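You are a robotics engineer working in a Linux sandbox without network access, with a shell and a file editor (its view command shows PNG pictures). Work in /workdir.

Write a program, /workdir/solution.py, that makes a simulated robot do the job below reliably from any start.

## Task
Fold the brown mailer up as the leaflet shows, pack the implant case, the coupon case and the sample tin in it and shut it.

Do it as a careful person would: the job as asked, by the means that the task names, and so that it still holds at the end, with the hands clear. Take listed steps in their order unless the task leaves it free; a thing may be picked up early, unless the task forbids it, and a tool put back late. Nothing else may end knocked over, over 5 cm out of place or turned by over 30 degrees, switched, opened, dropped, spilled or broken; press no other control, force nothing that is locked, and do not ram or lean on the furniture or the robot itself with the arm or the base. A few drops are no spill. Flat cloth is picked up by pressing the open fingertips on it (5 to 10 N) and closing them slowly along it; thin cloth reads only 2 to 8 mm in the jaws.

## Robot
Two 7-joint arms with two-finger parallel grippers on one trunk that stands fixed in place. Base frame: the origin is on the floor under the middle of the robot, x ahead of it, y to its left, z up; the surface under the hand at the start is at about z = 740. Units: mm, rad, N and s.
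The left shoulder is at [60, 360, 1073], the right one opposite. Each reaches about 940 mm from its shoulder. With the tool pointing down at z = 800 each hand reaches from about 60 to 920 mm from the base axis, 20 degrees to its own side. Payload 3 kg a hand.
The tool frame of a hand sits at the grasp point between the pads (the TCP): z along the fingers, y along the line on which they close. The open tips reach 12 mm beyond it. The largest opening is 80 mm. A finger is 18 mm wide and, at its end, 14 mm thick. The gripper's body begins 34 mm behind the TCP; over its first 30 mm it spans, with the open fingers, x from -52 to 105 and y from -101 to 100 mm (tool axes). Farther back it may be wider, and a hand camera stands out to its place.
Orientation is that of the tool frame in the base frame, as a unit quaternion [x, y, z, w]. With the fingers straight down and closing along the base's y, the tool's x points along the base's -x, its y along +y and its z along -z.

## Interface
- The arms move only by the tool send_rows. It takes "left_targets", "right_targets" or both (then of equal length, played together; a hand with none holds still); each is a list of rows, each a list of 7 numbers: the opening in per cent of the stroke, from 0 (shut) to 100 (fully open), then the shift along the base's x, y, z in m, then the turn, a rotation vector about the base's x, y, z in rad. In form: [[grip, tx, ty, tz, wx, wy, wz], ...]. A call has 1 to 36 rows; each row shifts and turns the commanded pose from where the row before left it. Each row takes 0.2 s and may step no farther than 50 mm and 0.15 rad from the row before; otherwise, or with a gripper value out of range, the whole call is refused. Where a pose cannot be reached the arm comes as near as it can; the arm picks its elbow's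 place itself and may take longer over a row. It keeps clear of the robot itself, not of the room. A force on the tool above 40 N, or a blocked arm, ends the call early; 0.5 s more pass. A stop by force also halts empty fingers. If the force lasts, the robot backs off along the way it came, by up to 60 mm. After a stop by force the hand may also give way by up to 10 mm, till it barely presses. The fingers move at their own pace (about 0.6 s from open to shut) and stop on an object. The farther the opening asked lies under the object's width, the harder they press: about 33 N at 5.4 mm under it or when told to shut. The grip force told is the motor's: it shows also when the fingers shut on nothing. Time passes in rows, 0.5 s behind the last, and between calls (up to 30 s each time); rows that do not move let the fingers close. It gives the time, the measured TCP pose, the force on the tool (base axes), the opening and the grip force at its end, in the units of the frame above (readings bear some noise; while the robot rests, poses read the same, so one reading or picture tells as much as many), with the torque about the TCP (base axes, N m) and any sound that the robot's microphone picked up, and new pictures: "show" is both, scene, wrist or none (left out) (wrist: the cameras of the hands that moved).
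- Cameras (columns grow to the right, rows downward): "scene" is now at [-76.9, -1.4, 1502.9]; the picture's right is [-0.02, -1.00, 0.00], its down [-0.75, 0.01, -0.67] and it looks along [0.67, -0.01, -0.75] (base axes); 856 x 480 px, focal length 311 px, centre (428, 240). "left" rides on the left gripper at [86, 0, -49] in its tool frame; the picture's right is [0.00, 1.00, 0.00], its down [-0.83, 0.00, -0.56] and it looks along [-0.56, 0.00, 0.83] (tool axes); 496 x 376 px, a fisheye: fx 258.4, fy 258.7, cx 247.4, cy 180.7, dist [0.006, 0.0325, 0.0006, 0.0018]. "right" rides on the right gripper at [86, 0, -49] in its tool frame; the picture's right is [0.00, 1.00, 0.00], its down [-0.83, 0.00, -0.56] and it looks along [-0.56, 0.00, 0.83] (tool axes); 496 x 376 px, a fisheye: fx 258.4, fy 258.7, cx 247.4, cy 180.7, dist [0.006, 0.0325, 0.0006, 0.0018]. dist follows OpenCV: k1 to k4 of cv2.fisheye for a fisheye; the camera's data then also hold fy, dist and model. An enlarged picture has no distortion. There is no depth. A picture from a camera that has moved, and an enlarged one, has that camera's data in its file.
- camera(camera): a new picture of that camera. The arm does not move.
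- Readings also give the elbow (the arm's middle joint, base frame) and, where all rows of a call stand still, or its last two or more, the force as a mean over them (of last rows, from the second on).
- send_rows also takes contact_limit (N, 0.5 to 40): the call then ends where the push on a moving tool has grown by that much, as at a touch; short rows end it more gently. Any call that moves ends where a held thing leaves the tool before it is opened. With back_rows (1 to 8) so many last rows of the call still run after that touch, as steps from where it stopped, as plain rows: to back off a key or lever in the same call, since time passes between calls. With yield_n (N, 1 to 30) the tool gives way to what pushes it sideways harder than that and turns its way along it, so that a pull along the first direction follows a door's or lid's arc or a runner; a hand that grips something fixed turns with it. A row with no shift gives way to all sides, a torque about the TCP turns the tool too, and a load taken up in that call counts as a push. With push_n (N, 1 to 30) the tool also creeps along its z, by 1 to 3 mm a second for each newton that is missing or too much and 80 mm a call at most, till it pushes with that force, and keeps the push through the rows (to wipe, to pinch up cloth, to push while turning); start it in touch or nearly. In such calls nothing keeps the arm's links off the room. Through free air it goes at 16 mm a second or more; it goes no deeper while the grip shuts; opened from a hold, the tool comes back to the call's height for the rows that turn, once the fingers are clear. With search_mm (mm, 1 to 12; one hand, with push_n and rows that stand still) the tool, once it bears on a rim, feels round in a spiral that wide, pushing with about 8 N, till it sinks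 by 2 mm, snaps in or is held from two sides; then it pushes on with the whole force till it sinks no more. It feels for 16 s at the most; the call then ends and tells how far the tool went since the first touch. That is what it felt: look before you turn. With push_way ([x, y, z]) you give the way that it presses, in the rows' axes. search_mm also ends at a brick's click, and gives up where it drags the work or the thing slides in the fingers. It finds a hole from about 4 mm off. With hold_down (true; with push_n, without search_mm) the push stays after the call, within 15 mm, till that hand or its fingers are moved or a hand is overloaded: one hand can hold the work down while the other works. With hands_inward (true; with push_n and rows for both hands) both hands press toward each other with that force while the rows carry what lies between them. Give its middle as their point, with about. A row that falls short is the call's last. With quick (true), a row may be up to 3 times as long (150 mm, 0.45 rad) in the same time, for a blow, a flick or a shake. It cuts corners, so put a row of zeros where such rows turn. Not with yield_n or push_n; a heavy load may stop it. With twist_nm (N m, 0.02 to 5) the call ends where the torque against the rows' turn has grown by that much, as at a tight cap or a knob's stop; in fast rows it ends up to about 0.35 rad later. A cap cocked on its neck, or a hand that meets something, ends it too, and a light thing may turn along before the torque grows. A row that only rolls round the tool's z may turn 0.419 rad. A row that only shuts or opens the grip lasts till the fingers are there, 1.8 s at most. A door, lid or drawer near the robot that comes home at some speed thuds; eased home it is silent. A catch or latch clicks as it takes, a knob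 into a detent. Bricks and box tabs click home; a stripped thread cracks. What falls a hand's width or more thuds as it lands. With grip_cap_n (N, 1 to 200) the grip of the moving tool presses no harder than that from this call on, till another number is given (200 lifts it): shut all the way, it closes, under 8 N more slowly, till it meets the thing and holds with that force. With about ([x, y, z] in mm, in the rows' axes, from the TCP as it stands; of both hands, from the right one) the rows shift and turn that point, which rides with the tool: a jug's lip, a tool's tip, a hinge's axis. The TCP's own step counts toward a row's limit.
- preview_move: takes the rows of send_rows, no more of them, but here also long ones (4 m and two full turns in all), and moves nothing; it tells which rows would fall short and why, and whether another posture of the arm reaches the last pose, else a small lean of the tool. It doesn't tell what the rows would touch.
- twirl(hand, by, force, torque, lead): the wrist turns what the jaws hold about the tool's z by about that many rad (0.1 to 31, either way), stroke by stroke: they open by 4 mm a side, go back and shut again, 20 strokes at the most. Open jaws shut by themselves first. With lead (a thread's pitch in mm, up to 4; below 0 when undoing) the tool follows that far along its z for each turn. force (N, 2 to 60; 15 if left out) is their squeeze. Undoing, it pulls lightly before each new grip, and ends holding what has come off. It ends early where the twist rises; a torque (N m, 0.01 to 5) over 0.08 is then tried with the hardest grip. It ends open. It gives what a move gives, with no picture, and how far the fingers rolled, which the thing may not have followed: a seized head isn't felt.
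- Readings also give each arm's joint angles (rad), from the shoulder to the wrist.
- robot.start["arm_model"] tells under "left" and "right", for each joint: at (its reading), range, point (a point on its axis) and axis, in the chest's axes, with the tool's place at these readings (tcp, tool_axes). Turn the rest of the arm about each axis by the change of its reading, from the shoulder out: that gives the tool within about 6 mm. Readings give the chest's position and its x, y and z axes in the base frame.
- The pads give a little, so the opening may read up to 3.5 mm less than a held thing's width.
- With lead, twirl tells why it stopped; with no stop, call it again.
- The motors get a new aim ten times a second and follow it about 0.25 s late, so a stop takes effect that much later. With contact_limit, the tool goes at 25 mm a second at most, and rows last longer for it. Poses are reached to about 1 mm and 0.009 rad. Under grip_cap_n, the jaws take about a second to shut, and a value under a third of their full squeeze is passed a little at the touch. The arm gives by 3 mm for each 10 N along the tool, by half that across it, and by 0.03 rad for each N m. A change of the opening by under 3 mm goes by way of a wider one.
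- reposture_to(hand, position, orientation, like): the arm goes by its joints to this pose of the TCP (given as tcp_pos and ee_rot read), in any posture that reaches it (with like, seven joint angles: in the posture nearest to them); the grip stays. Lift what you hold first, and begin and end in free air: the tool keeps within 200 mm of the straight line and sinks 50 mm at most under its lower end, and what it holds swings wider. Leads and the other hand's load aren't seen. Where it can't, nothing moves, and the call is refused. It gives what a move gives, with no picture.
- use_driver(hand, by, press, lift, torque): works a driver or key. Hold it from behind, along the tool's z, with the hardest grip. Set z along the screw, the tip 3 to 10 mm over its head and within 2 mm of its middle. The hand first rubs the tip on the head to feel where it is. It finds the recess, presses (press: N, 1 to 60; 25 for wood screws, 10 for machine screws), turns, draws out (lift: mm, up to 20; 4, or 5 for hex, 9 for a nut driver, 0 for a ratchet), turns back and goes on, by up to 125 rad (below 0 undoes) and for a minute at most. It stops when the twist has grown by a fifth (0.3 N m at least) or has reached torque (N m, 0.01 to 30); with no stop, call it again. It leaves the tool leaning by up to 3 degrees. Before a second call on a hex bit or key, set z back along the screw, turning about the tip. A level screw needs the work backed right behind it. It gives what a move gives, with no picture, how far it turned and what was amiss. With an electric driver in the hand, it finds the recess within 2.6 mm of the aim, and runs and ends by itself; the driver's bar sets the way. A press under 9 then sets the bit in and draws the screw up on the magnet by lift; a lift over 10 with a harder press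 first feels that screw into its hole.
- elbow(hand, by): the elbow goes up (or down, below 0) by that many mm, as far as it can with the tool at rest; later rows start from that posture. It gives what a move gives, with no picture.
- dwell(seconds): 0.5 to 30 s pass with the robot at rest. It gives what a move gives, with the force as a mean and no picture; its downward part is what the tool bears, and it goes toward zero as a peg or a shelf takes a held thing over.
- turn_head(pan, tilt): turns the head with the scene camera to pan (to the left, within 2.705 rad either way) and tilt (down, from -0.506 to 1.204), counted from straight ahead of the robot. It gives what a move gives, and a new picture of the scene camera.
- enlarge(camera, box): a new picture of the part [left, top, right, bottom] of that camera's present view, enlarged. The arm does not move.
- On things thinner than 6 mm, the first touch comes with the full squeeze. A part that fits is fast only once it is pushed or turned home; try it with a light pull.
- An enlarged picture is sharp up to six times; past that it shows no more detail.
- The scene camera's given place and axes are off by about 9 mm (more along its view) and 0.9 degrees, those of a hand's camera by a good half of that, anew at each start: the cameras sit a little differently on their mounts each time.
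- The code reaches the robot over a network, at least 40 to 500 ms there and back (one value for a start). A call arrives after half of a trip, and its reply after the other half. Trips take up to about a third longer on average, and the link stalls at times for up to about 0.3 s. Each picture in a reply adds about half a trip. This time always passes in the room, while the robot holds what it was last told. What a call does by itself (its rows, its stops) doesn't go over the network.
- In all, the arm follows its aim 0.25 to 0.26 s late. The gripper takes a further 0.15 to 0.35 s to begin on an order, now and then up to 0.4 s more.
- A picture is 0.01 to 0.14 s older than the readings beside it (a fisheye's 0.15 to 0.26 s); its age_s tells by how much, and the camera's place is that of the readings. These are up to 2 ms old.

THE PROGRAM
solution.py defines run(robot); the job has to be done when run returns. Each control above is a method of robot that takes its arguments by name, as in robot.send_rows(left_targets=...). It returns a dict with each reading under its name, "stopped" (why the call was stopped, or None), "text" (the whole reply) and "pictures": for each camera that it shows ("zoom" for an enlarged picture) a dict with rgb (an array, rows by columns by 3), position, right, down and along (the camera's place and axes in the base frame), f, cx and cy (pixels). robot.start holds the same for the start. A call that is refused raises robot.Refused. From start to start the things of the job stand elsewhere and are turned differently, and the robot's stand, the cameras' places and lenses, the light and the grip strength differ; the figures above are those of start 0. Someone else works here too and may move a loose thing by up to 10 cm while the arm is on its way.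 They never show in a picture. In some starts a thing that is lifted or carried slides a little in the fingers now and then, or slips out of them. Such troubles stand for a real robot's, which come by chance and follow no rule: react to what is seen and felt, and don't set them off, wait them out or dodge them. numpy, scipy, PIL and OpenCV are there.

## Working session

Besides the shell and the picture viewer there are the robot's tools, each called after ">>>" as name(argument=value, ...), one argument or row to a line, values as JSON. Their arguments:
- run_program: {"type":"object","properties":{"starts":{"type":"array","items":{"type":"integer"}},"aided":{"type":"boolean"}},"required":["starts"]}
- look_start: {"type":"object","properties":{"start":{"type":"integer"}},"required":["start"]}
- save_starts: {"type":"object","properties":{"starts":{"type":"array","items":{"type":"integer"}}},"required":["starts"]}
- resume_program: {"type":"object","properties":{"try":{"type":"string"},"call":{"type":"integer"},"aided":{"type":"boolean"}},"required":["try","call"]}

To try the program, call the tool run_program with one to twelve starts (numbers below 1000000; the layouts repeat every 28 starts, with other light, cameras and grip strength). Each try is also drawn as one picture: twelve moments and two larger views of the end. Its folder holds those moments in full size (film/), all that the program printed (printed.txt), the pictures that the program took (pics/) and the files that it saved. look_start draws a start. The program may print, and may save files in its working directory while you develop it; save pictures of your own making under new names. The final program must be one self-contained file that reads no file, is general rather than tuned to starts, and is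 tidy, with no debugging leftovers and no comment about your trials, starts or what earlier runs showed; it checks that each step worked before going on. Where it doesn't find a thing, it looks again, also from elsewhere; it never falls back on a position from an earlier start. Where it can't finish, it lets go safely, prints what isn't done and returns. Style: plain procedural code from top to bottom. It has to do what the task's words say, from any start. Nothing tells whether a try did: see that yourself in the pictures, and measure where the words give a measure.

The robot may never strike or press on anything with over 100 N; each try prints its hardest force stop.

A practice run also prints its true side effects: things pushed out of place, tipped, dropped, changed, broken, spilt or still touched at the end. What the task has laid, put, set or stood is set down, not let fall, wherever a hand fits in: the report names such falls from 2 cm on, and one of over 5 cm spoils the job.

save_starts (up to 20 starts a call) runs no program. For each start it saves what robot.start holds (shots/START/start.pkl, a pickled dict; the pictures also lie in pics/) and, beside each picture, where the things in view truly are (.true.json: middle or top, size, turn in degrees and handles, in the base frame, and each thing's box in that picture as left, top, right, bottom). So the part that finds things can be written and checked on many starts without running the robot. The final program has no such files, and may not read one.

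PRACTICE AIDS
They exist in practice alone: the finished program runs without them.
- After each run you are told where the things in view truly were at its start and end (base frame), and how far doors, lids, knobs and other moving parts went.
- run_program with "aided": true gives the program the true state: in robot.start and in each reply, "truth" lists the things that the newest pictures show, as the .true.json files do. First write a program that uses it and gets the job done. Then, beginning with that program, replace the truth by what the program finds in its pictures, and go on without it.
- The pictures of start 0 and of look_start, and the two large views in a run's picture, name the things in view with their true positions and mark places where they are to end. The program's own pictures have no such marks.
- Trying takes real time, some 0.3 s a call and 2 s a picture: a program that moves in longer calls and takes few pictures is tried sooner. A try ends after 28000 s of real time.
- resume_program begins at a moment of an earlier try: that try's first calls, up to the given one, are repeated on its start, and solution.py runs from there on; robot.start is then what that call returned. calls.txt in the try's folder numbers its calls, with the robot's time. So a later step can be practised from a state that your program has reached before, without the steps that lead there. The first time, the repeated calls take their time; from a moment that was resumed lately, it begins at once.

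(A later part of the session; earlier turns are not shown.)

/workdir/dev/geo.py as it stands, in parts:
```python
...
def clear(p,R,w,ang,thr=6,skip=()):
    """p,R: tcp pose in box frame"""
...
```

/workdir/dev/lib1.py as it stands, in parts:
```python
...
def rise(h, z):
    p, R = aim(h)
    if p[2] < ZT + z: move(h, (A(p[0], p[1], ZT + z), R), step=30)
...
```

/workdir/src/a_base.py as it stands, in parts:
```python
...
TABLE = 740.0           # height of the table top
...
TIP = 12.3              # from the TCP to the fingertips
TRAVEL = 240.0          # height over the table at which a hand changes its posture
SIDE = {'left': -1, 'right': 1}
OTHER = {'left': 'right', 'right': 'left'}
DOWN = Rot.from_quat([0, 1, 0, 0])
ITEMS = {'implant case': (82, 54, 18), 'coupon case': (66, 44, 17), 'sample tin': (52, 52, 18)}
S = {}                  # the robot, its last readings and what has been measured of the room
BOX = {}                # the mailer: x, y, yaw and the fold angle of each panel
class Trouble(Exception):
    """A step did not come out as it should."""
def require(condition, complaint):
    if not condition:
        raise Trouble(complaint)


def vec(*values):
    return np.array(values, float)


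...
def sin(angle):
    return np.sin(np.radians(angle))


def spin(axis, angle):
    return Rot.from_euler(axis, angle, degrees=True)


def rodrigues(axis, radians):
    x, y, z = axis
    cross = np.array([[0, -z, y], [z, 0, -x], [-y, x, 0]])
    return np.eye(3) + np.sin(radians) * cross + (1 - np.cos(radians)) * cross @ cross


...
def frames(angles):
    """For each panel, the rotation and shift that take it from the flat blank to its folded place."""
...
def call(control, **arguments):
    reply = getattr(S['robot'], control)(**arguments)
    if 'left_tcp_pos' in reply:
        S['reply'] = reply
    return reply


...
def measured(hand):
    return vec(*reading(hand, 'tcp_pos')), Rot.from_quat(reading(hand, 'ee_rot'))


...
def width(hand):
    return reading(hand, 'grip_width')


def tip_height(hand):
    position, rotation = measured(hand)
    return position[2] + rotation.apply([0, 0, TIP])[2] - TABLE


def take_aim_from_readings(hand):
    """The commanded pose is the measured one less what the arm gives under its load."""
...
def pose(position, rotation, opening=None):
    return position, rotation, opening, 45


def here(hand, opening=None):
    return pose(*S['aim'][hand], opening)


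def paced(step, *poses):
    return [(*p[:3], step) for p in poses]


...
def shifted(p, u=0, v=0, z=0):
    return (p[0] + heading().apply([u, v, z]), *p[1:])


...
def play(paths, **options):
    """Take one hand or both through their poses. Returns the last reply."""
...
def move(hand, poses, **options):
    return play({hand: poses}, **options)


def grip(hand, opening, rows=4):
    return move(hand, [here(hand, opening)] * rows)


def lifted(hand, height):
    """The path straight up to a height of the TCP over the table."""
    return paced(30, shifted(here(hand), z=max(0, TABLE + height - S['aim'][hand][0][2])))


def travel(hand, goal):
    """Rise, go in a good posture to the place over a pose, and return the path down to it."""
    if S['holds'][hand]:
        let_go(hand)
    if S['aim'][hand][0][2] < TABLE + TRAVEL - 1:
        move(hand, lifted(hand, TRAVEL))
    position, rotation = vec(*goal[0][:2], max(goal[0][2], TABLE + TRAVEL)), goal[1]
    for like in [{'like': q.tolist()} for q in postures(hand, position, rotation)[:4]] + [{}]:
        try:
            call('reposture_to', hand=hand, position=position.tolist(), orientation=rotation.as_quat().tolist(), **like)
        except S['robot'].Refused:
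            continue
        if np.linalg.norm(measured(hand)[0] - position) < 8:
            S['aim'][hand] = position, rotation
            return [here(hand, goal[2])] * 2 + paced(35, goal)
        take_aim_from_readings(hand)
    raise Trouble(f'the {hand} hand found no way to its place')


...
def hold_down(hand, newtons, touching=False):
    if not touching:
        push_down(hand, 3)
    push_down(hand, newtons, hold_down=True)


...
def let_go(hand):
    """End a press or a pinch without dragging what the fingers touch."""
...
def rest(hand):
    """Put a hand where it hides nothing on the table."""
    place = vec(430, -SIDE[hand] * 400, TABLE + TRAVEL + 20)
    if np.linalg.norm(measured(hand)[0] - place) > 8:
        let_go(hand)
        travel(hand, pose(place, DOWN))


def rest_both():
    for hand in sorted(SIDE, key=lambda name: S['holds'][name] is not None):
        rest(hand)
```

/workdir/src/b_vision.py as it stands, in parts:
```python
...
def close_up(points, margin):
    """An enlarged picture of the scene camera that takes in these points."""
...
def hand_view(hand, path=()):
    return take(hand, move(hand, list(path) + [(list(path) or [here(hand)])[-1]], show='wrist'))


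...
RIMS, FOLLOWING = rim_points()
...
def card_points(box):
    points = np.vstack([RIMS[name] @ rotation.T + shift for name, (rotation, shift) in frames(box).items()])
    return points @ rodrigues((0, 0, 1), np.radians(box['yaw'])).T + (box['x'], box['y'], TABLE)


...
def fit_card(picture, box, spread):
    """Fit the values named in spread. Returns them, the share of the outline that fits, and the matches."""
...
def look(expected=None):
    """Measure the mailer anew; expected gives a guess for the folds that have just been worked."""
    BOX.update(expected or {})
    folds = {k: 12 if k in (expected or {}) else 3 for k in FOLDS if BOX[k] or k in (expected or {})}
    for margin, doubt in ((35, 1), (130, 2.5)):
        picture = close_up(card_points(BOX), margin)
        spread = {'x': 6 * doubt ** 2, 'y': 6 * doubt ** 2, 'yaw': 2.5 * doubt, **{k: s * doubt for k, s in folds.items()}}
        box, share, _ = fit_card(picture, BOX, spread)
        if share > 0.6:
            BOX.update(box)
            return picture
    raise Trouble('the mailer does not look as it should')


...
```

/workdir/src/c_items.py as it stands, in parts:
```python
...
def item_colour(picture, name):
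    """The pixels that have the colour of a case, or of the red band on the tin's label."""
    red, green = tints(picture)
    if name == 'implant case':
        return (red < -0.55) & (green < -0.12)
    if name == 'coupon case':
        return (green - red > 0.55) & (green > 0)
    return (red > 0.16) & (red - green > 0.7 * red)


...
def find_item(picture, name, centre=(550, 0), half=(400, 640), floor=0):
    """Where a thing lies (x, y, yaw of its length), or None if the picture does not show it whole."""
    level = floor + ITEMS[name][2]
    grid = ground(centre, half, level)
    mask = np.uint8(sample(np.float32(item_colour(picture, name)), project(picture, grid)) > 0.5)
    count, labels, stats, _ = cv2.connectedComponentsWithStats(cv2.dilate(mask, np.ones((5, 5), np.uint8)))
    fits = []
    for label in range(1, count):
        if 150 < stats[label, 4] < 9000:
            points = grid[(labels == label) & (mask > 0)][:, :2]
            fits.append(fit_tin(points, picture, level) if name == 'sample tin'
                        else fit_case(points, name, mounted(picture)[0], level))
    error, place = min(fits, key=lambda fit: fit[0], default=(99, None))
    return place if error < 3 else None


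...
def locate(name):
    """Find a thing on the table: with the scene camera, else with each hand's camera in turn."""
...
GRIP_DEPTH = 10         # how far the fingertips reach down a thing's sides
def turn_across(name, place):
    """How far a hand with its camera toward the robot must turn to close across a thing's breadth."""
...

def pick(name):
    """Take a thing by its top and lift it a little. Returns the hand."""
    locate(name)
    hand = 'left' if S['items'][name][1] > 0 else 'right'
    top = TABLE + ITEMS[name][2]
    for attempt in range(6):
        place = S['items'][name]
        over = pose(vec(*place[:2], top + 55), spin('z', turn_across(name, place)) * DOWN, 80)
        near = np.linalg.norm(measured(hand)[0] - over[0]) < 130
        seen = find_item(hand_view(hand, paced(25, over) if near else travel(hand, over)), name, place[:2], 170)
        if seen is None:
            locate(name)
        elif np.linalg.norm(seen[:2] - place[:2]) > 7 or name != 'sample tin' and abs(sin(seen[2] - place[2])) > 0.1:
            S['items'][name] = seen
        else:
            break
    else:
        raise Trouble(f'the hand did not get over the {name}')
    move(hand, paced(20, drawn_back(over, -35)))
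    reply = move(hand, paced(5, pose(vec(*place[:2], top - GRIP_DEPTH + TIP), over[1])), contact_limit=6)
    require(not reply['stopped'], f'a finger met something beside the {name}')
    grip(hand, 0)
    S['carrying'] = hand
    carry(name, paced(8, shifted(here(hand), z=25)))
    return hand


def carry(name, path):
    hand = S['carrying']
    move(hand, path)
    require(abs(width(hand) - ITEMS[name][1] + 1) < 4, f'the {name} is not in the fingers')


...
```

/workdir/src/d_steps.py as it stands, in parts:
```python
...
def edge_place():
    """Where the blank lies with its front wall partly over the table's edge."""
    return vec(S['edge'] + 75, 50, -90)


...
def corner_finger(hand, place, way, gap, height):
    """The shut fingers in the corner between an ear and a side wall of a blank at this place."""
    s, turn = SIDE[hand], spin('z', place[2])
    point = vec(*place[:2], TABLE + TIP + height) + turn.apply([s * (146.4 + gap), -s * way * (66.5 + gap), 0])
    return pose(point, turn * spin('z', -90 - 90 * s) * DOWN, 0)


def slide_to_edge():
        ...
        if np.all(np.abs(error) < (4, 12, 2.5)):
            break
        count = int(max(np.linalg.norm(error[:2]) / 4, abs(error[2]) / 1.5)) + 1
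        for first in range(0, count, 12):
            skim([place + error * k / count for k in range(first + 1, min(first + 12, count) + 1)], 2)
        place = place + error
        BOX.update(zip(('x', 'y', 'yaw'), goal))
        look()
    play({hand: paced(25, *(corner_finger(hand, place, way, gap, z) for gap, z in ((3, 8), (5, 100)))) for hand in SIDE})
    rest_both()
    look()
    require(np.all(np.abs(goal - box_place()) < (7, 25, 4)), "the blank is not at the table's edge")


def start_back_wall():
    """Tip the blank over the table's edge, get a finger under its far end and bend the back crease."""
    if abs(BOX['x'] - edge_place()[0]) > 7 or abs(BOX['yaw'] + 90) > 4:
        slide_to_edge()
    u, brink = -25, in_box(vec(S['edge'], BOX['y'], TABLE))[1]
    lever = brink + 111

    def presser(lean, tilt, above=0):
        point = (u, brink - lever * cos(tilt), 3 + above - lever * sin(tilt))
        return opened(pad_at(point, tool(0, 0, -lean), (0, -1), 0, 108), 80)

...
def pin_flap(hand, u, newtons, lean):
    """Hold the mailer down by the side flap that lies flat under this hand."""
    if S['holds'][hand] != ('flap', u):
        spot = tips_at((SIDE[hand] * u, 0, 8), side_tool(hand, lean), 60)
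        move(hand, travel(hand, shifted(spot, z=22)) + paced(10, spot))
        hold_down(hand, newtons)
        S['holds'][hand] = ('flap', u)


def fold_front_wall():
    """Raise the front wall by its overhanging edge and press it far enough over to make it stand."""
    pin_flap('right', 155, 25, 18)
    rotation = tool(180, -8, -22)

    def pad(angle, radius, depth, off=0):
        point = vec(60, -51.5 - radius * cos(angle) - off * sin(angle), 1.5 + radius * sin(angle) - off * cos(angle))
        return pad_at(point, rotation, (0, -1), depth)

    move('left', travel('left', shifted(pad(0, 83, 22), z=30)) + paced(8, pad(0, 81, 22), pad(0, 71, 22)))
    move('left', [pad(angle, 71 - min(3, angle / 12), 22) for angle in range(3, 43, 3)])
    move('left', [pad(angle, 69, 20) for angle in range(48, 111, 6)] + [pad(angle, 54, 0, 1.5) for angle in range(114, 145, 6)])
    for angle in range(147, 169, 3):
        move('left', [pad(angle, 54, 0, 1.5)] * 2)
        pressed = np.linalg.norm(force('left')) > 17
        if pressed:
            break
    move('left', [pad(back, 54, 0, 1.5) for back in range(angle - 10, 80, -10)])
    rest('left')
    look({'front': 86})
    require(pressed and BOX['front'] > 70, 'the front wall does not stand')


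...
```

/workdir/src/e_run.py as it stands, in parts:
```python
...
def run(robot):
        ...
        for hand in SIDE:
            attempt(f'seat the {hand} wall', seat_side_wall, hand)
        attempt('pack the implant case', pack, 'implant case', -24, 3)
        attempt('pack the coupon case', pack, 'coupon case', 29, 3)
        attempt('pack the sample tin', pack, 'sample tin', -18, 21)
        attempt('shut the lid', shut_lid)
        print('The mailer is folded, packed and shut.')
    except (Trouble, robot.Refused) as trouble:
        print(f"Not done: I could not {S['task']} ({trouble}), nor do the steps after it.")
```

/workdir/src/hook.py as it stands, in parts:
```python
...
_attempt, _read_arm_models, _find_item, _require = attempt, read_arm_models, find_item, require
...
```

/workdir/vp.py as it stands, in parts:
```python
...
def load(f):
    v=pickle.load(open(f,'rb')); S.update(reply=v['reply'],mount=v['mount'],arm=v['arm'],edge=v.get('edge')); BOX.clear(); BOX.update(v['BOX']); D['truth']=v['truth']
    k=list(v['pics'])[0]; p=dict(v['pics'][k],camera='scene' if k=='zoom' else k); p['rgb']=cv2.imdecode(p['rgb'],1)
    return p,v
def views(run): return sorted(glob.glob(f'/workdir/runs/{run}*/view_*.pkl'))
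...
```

```bash
cd /workdir; cat mk.py vp.py
```

```text
## context 8: d_steps/e_run written. ./mk hook [stop=N] | ./mk resume RUN STEP [stop=N] | ./mk final
"""python3 - < mk.py reads its words from mk.args:  final | hook [stop=N] | resume RUN N [stop=N] [extra=file]"""
import glob,base64,sys,os
a=os.environ.get('A','hook').split(); kw=dict(w.split('=') for w in a if '=' in w); a=[w for w in a if '=' not in w]
src=''.join(open(f).read() for f in sorted(glob.glob('/workdir/src/[a-e]_*.py')))
if a[0]!='final':
    src+=open('/workdir/src/hook.py').read()
    src+="D['stop']=%d\n"%int(kw.get('stop',99))
    if a[0]=='resume':
        f=glob.glob(f'/workdir/runs/{a[1]}*/state_{int(a[2]):02d}.pkl')[0]
        import pickle; st=pickle.load(open(f,'rb')); print(f.split('/')[-2],'call',st['n'],st['task'])
        src+="D['from']=%d\nD['blob']=%r\n"%(int(a[2]),base64.b64encode(open(f,'rb').read()))
    if 'extra' in kw: src+=open(kw['extra']).read()
compile(src,'s','exec'); open('/workdir/solution.py','w').write(src)
"""helpers to load saved views offline"""
import sys,pickle,glob,importlib.util,cv2,numpy as np
src=''.join(open(f).read() for f in sorted(glob.glob('/workdir/src/[a-e]_*.py')))+open('/workdir/src/hook.py').read()
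exec(compile(src,'sol','exec'),globals())
def log(*a): print(*a)
def load(f):
    v=pickle.load(open(f,'rb')); S.update(reply=v['reply'],mount=v['mount'],arm=v['arm'],edge=v.get('edge')); BOX.clear(); BOX.update(v['BOX']); D['truth']=v['truth']
    k=list(v['pics'])[0]; p=dict(v['pics'][k],camera='scene' if k=='zoom' else k); p['rgb']=cv2.imdecode(p['rgb'],1)
    return p,v
def views(run): return sorted(glob.glob(f'/workdir/runs/{run}*/view_*.pkl'))
def sheet(ims,cols,scale=1):
    h=max(i.shape[0] for i in ims); w=max(i.shape[1] for i in ims); W=np.zeros((h*((len(ims)+cols-1)//cols),w*cols,3),np.uint8)
    for k,i in enumerate(ims): W[h*(k//cols):h*(k//cols)+i.shape[0],w*(k%cols):w*(k%cols)+i.shape[1]]=i
    cv2.imwrite('/workdir/pics/m.png',cv2.resize(W,None,fx=scale,fy=scale,interpolation=cv2.INTER_AREA)[...,::-1])
def overlay(p,box=None):
    im=p['rgb'].copy(); m=hidden(p); im[m]=im[m]*0.6
    for x,y in card_pixels(p,box or BOX):
        if 0<=x<im.shape[1]-1 and 0<=y<im.shape[0]-1: im[int(round(y)),int(round(x))]=(255,0,0)
    return im
```

```bash
cd /workdir && ls runs | tail -8; W=220 ./lg 088_start13 3 | head -60; W=260 ./lg 088_start8 2 | tail -22
```

```text
087_start0
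087_start6
087_start8
087_start9
088_start0
088_start1
088_start13
088_start8
== step 3 start the back crease call 63 real 88
#64 start_back_wall:974 repost |l [-24.1 250.5 228.2] F[0.2 -0.3 0. ] w0 |r [450.8 10.7 248.1] F[0.2 0.3 -0.8] w0
#65 reposture_to REFUSED it found no way there; nothing moved
#66 start_back_wall:974 repost |l [-24.7 250.9 228.4] F[-0. 0.1 0.1] w0 |r [-24.6 -59.1 228.1] F[0.4 -0.8 0.2] w0
#67 start_back_wall:974 |l [-26.5 249.9 17.6] F[0.3 -0.4 0.2] w79.8 |r [-21.4 -59.9 26.7] F[0.6 -0.7 1.1] w79.6
#68 start_back_wall:975 |l [-26.9 249.8 17.6] F[-0.5 -0.1 -0.1] w79.8 |r [-25.1 -58.6 9.6] F[1.1 -0.1 3.8] w79.7
#69 start_back_wall:976 |l [-24.7 232.6 20.1] F[-0.3 0.3 0.3] w79.8 |r [-25.4 -59.8 9.3] F[1.3 -2.9 1.3] w80.2
#70 start_back_wall:977 |l [-25. 233. 20.] F[0.3 0.4 -0.4] w79.8 |r [-25. -56.9 3.8] F[-1.5 0.3 1.3] w79.5
#71 start_back_wall:978 |l [-25. 232.9 20.2] F[-0.7 0.2 -0.3] w79.9 |r [-24.9 -56.8 2.6] F[6.7 -2.2 21.5] w79.8
#72 start_back_wall:986 |l [-25.1 106.5 183.2] F[0.7 2.1 1.2] w80 |r [-25.1 -56.8 2.7] F[6.3 -2.4 20.4] w79.8
#73 start_back_wall:988 |l [-25.1 218. 193.8] F[1. -0.1 -0.6] w79.8 |r [-25.2 -56.7 2.6] F[5.9 -1.5 20.3] w79.7
 share 0.28/441 at 420 50 -90 err u-0.6 v1.2 yaw0.1 tilt20 
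 share 0.31/449 at 420 50 -90 err u-0.6 v1.2 yaw0.1 tilt20 
 item implant case [439.8 396.6 179. ] [439, 394, 749] -1 0
 item coupon case [438.7 -380.1 0. ] [440, -379, 748] 180 0
 item sample tin [589.8 -348.3 27.6] [590, -348, 749] -152 0
 share 0.85/447 at 459 -11 -156 err u-0.2 v-0.7 yaw0.1 
#44 slide_to_edge:941 repost |l [-155. -74.6 227.8] F[0.7 0.7 0.3] w79.1 |r [184.3 344.1 247.6] F[-0.4 -0.1 -0.3] w68.6
#45 slide_to_edge:941 repost |l [-154.4 -74.9 228. ] F[-0.5 0.1 0. ] w79.1 |r [155. 74.1 227.2] F[-0.3 -0.1 -1. ] w68.6
#46 slide_to_edge:941 |l [-154.4 -74.6 10.3] F[-0.4 0.7 -0.2] w0 |r [154.9 75.5 9.7] F[0.2 -0.4 -0.5] w0
#47 slide_to_edge:943 |l [-153.9 -74.6 2.8] F[0.4 0.5 0.9] w0 |r [154.7 74.7 2.3] F[0. 0.5 -0.2] w0
#48 slide_to_edge:943 |l [-154.6 -74.1 1.7] F[-1.1 0.5 0. ] w0 |r [154.6 74.3 1.3] F[0.8 -0.1 -0.5] w0
#49 slide_to_edge:943 |l [-154.5 -74.1 1.8] F[0. 0. 0.3] w0 |r [154.6 74.4 1.4] F[0.5 -0.4 -0.9] w0
#50 slide_to_edge:943 |l [-149. -68.7 0.3] F[-0.2 -0.8 0. ] w0 |r [148.2 68. 1.6] F[-0.6 -0.5 -0.2] w0
#51 slide_to_edge:943 |l [-148.9 -68.8 1.4] F[0.1 -0.8 0. ] w0 |r [148.4 68.2 1.5] F[-0.5 0.8 0.5] w0
#52 slide_to_edge:950 |l [-105.8 -134.9 1.3] F[0.6 0.5 0.8] w0 |r [135.7 85.8 1.5] F[0.1 1.3 0.6] w0
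#53 slide_to_edge:950 |l [-52. -190.5 1.7] F[-0.2 0.4 0.2] w0 |r [112.4 93.1 1.5] F[-0. -0.1 0.2] w0
#54 slide_to_edge:950 |l [10.2 -232.1 1.3] F[0.7 -0.3 0.1] w0 |r [81.2 87.1 0.8] F[0.3 0.4 -0.5] w0
#55 slide_to_edge:950 |l [59.6 -254.3 1.1] F[0.6 0.9 -0.8] w0 |r [54.2 72.3 1.6] F[-0.2 -0. 0.1] w0
 share 0.88/251 at 376 49 -91 err u0.1 v0.3 yaw0.4 
#57 slide_to_edge:950 |l [-145.9 -86.9 2. ] F[-0.5 -0.6 -0.6] w0 |r [143.7 65.2 1.7] F[1.4 0.8 -0.9] w0
 share 0.87/251 at 371 50 -90 err u-0.9 v0.2 yaw0.2 
#59 slide_to_edge:954 |l [-148.8 -80.8 41.2] F[-0.5 0.3 0.2] w0 |r [148.1 68.5 54.4] F[0.6 1. 0. ] w0 > ["left hand out of reach, approached as far as the arm can: row 3 (row 3: the arm would meet the robot's body; short by 13 mm and 0 rad)"]
 !! a pose was out of reach
 !! a pose was out of reach
```

```bash
cd /workdir && python3 - <<'E'
import re
def sub(f, a, b, n=1):
    s=open(f).read(); assert s.count(a)>=1, (f,a); assert n==0 or s.count(a)==n,(f,a,s.count(a)); open(f,'w').write(s.replace(a,b))
A,B,C,D,E_='src/a_base.py','src/b_vision.py','src/c_items.py','src/d_steps.py','src/e_run.py'
sub(A,'''def travel(hand, goal):
    """Rise, go in a good posture to the place over a pose, and return the path down to it."""
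    if S['holds'][hand]:
        let_go(hand)
    if S['aim'][hand][0][2] < TABLE + TRAVEL - 1:
        move(hand, lifted(hand, TRAVEL))
''','''def rise(hand):
    """Go up to the height for travelling. A cramped arm raises its elbow and then reaches farther out."""
    for ahead in (0, 0, 40, 60):
        position, rotation = S['aim'][hand]
        if position[2] > TABLE + TRAVEL - 15:
            return
        try:
            move(hand, paced(30, pose(vec(position[0] + ahead, position[1], TABLE + TRAVEL), rotation)))
        except Trouble:
            raise_elbow(hand, 100)


def raise_elbow(hand, by):
    try:
        call('elbow', hand=hand, by=by)
    except S['robot'].Refused:
        pass
    take_aim_from_readings(hand)


def travel(hand, goal):
    """Rise, go in a good posture to the place over a pose, and return the path down to it."""
    if S['holds'][hand]:
        let_go(hand)
    rise(hand)
''')
sub(B,'''    points = np.vstack([RIMS[name] @ rotation.T + shift for name, (rotation, shift) in frames(box).items()])
''','''    """Points on the card's edges. A mailer that is tipped lies on its back wall."""
    points = np.vstack([RIMS[name] @ rotation.T + shift for name, (rotation, shift) in frames(box).items()])
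    if box.get('tipped'):
        points = (points - (0, 51.5, 1.5)) @ rodrigues((1, 0, 0), np.radians(box['back'])) + (0, 51.5, 1.5)
''')
sub(B,'''    for margin, doubt in ((35, 1), (130, 2.5)):
        picture = close_up(card_points(BOX), margin)
        spread = {'x': 6 * doubt ** 2, 'y': 6 * doubt ** 2, 'yaw': 2.5 * doubt, **{k: s * doubt for k, s in folds.items()}}
        box, share, _ = fit_card(picture, BOX, spread)
        if share > 0.6:
            BOX.update(box)
            return picture
''','''    for margin, doubt, tipped in ((35, 1, False), (130, 2.5, False), (130, 2.5, True)):
        picture = close_up(card_points(BOX), margin)
        spread = {'x': 6 * doubt ** 2, 'y': 6 * doubt ** 2, 'yaw': 2.5 * doubt, **{k: s * doubt for k, s in folds.items()}}
        box, share, _ = fit_card(picture, {**BOX, 'tipped': tipped}, spread)
        if share > 0.6:
            BOX.update({key: box[key] for key in spread})
            return picture
''')
sub(C,"(red > 0.16) & (red - green > 0.7 * red)","(red > 0.12) & (red - green > 0.7 * red)")
sub(C,"cv2.dilate(mask, np.ones((5, 5), np.uint8))","cv2.dilate(mask, np.ones((7, 7), np.uint8))")
s=open(C).read()
i,j=s.index('def pick(name):'),s.index('def carry(name')
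s=s[:i]+'''def over_item(name, height):
    place = S['items'][name]
    return pose(vec(*place[:2], TABLE + ITEMS[name][2] + height), spin('z', turn_across(name, place)) * DOWN, 80)


def lies_under(hand, name, height):
    """Bring the open hand over a thing and tell whether its camera shows the thing where it was."""
    place, over = S['items'][name], over_item(name, height)
    near = np.linalg.norm(measured(hand)[0] - over[0]) < 130
    seen = find_item(hand_view(hand, paced(20, over) if near else travel(hand, over)), name, place[:2], 170)
    if seen is not None and np.linalg.norm(seen[:2] - place[:2]) < 6 and (
            name == 'sample tin' or abs(sin(seen[2] - place[2])) < 0.1):
        return True
    if seen is not None:
        S['items'][name] = seen
    elif height > 50:
        locate(name)
    return False


def pick(name):
    """Take a thing by its top and lift it a little. Returns the hand."""
    locate(name)
    for _ in range(8):
        hand = 'left' if S['items'][name][1] > 0 else 'right'
        if lies_under(hand, name, 55) and lies_under(hand, name, 20):
            if not move(hand, paced(5, over_item(name, TIP - GRIP_DEPTH)), contact_limit=6)['stopped']:
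                grip(hand, 0)
                if is_held(hand, name):
                    S['carrying'] = hand
                    carry(name, paced(8, shifted(here(hand), z=25)))
                    return hand
                grip(hand, 80)
        if tip_height(hand) < 55:
            move(hand, lifted(hand, 73))
    raise Trouble(f'the hand did not get hold of the {name}')


def is_held(hand, name):
    return abs(width(hand) - ITEMS[name][1] + 1) < 4


'''+s[j:]
s=s.replace("require(abs(width(hand) - ITEMS[name][1] + 1) < 4, f'the {name} is not","require(is_held(hand, name), f'the {name} is not")
open(C,'w').write(s)
sub(D,'''    play({hand: paced(25, *(corner_finger(hand, place, way, gap, z) for gap, z in ((3, 8), (5, 100)))) for hand in SIDE})
''','''    play({hand: [corner_finger(hand, place, way, gap, z) for gap, z in ((3, 6), (4, 14))] for hand in SIDE})
''')
sub(D,'''    if abs(BOX['x'] - edge_place()[0]) > 7''','''    if BOX['back'] > 12:
        return
    if abs(BOX['x'] - edge_place()[0]) > 7''')
sub(D,'''    rest_both()
    look({'back': 20})''','''    rest('left')
    look({'back': 20})''')
sub(D,'''        hold_down(hand, newtons)
        S['holds'][hand] = ('flap', u)
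''','''        hold_down(hand, newtons)
        S['holds'][hand] = ('flap', u)
        rest(OTHER[hand])
        look()
''')
sub(E_,'''    rest_both()
    if 'edge' in S:
        look()
''','''    for hand in sorted(SIDE, key=lambda name: S['holds'][name] is not None):
        if S['holds'][hand] not in (('flap', 155), ('flap', 195)):
            rest(hand)
    if 'edge' in S:
        look()
''')
sub(E_,'''        print(f"Not done: I could not {S['task']} ({trouble}), nor do the steps after it.")
''','''        print(f"Not done: I could not {S['task']} ({trouble}), nor do the steps after it.")
        for hand in SIDE:
            try:
                rest(hand)
            except (Trouble, robot.Refused):
                print(f'The {hand} hand could not be taken clear.')
''')
E
cat > /tmp/t.py <<'E'
exec(open('/workdir/vp.py').read())
import itertools
for f in sum([views(r) for r in ('086','087','088')],[]):
    p,v=load(f)
    if v['who'] not in('survey','pick'): continue
    out=[]
    for t in v['truth']:
        if t['name'] in ITEMS:
            r=_find_item(p,t['name']) if v['who']=='survey' else _find_item(p,t['name'],t['centre'][:2],170)
            out.append('%s:%s'%(t['name'][0], None if r is None else '%.1f'%np.linalg.norm(r[:2]-t['centre'][:2])))
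    print(f[14:-4],v['who'],*out,end=' | ')
E
python3 - < /tmp/t.py
```

```text
088_start0/view_013 survey i:3.9 c:0.5 s:1.1 | 088_start0/view_014 survey i:3.9 c:0.5 s:1.1 | 088_start0/view_015 survey i:3.9 c:0.5 s:1.1 | 088_start0/view_017 pick i:0.9 c:None s:None | 088_start0/view_028 survey i:4.3 c:0.7 s:0.5 | 088_start0/view_029 survey i:4.6 c:0.5 s:0.5 | 088_start0/view_031 pick i:None c:4.8 s:2.5 | 088_start0/view_042 survey i:4.6 c:0.5 s:1.7 | 088_start1/view_013 survey i:1.1 c:1.6 s:0.9 | 088_start1/view_014 survey i:1.0 c:1.6 s:0.9 | 088_start1/view_020 survey i:1.5 c:1.5 s:1.0 | 088_start1/view_021 survey i:1.3 c:1.7 s:0.9 | 088_start1/view_023 pick i:2.9 c:None s:None | 088_start1/view_034 survey i:2.1 c:1.7 s:1.0 | 088_start1/view_035 survey i:2.1 c:1.5 s:0.9 | 088_start1/view_037 pick i:None c:1.9 s:5.7 | 088_start1/view_048 survey i:2.1 c:3.0 s:0.9 | 088_start1/view_049 survey i:2.0 c:3.0 s:0.9 | 088_start1/view_053 pick i:None c:None s:1.3 | 088_start1/view_060 survey i:2.1 c:3.0 s:1.4 | 088_start1/view_061 survey i:2.1 c:2.9 s:0.6 | 088_start1/view_065 pick i:None c:None s:1.7 | 088_start1/view_076 survey i:2.1 c:2.8 s:2.3 | 088_start13/view_013 survey i:2.9 c:0.3 s:0.8 | 088_start13/view_014 survey i:2.9 c:0.2 s:0.8 | 088_start13/view_027 survey i:2.8 c:0.3 s:0.8 | 088_start13/view_028 survey i:2.8 c:0.3 s:0.8 | 088_start13/view_030 pick i:None c:2.2 s:None | 088_start13/view_041 survey i:2.9 c:1.3 s:0.8 | 088_start8/view_013 survey i:1.0 c:0.3 s:0.2 | 088_start8/view_014 survey i:1.0 c:0.6 s:0.6 | 088_start8/view_015 survey i:1.0 c:0.5 s:0.2 | 088_start8/view_017 pick i:None c:2.9 s:1.6 | 088_start8/view_028 survey i:1.0 c:1.4 s:0.3 | 088_start8/view_029 survey i:0.9 c:1.8 s:1.3 | 088_start8/view_031 pick i:2.7 c:None s:None | 088_start8/view_042 survey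 i:2.7 c:1.7 s:1.0 | 
```

```bash
cd /workdir && ./mk hook && nproc
```

```text
2
```

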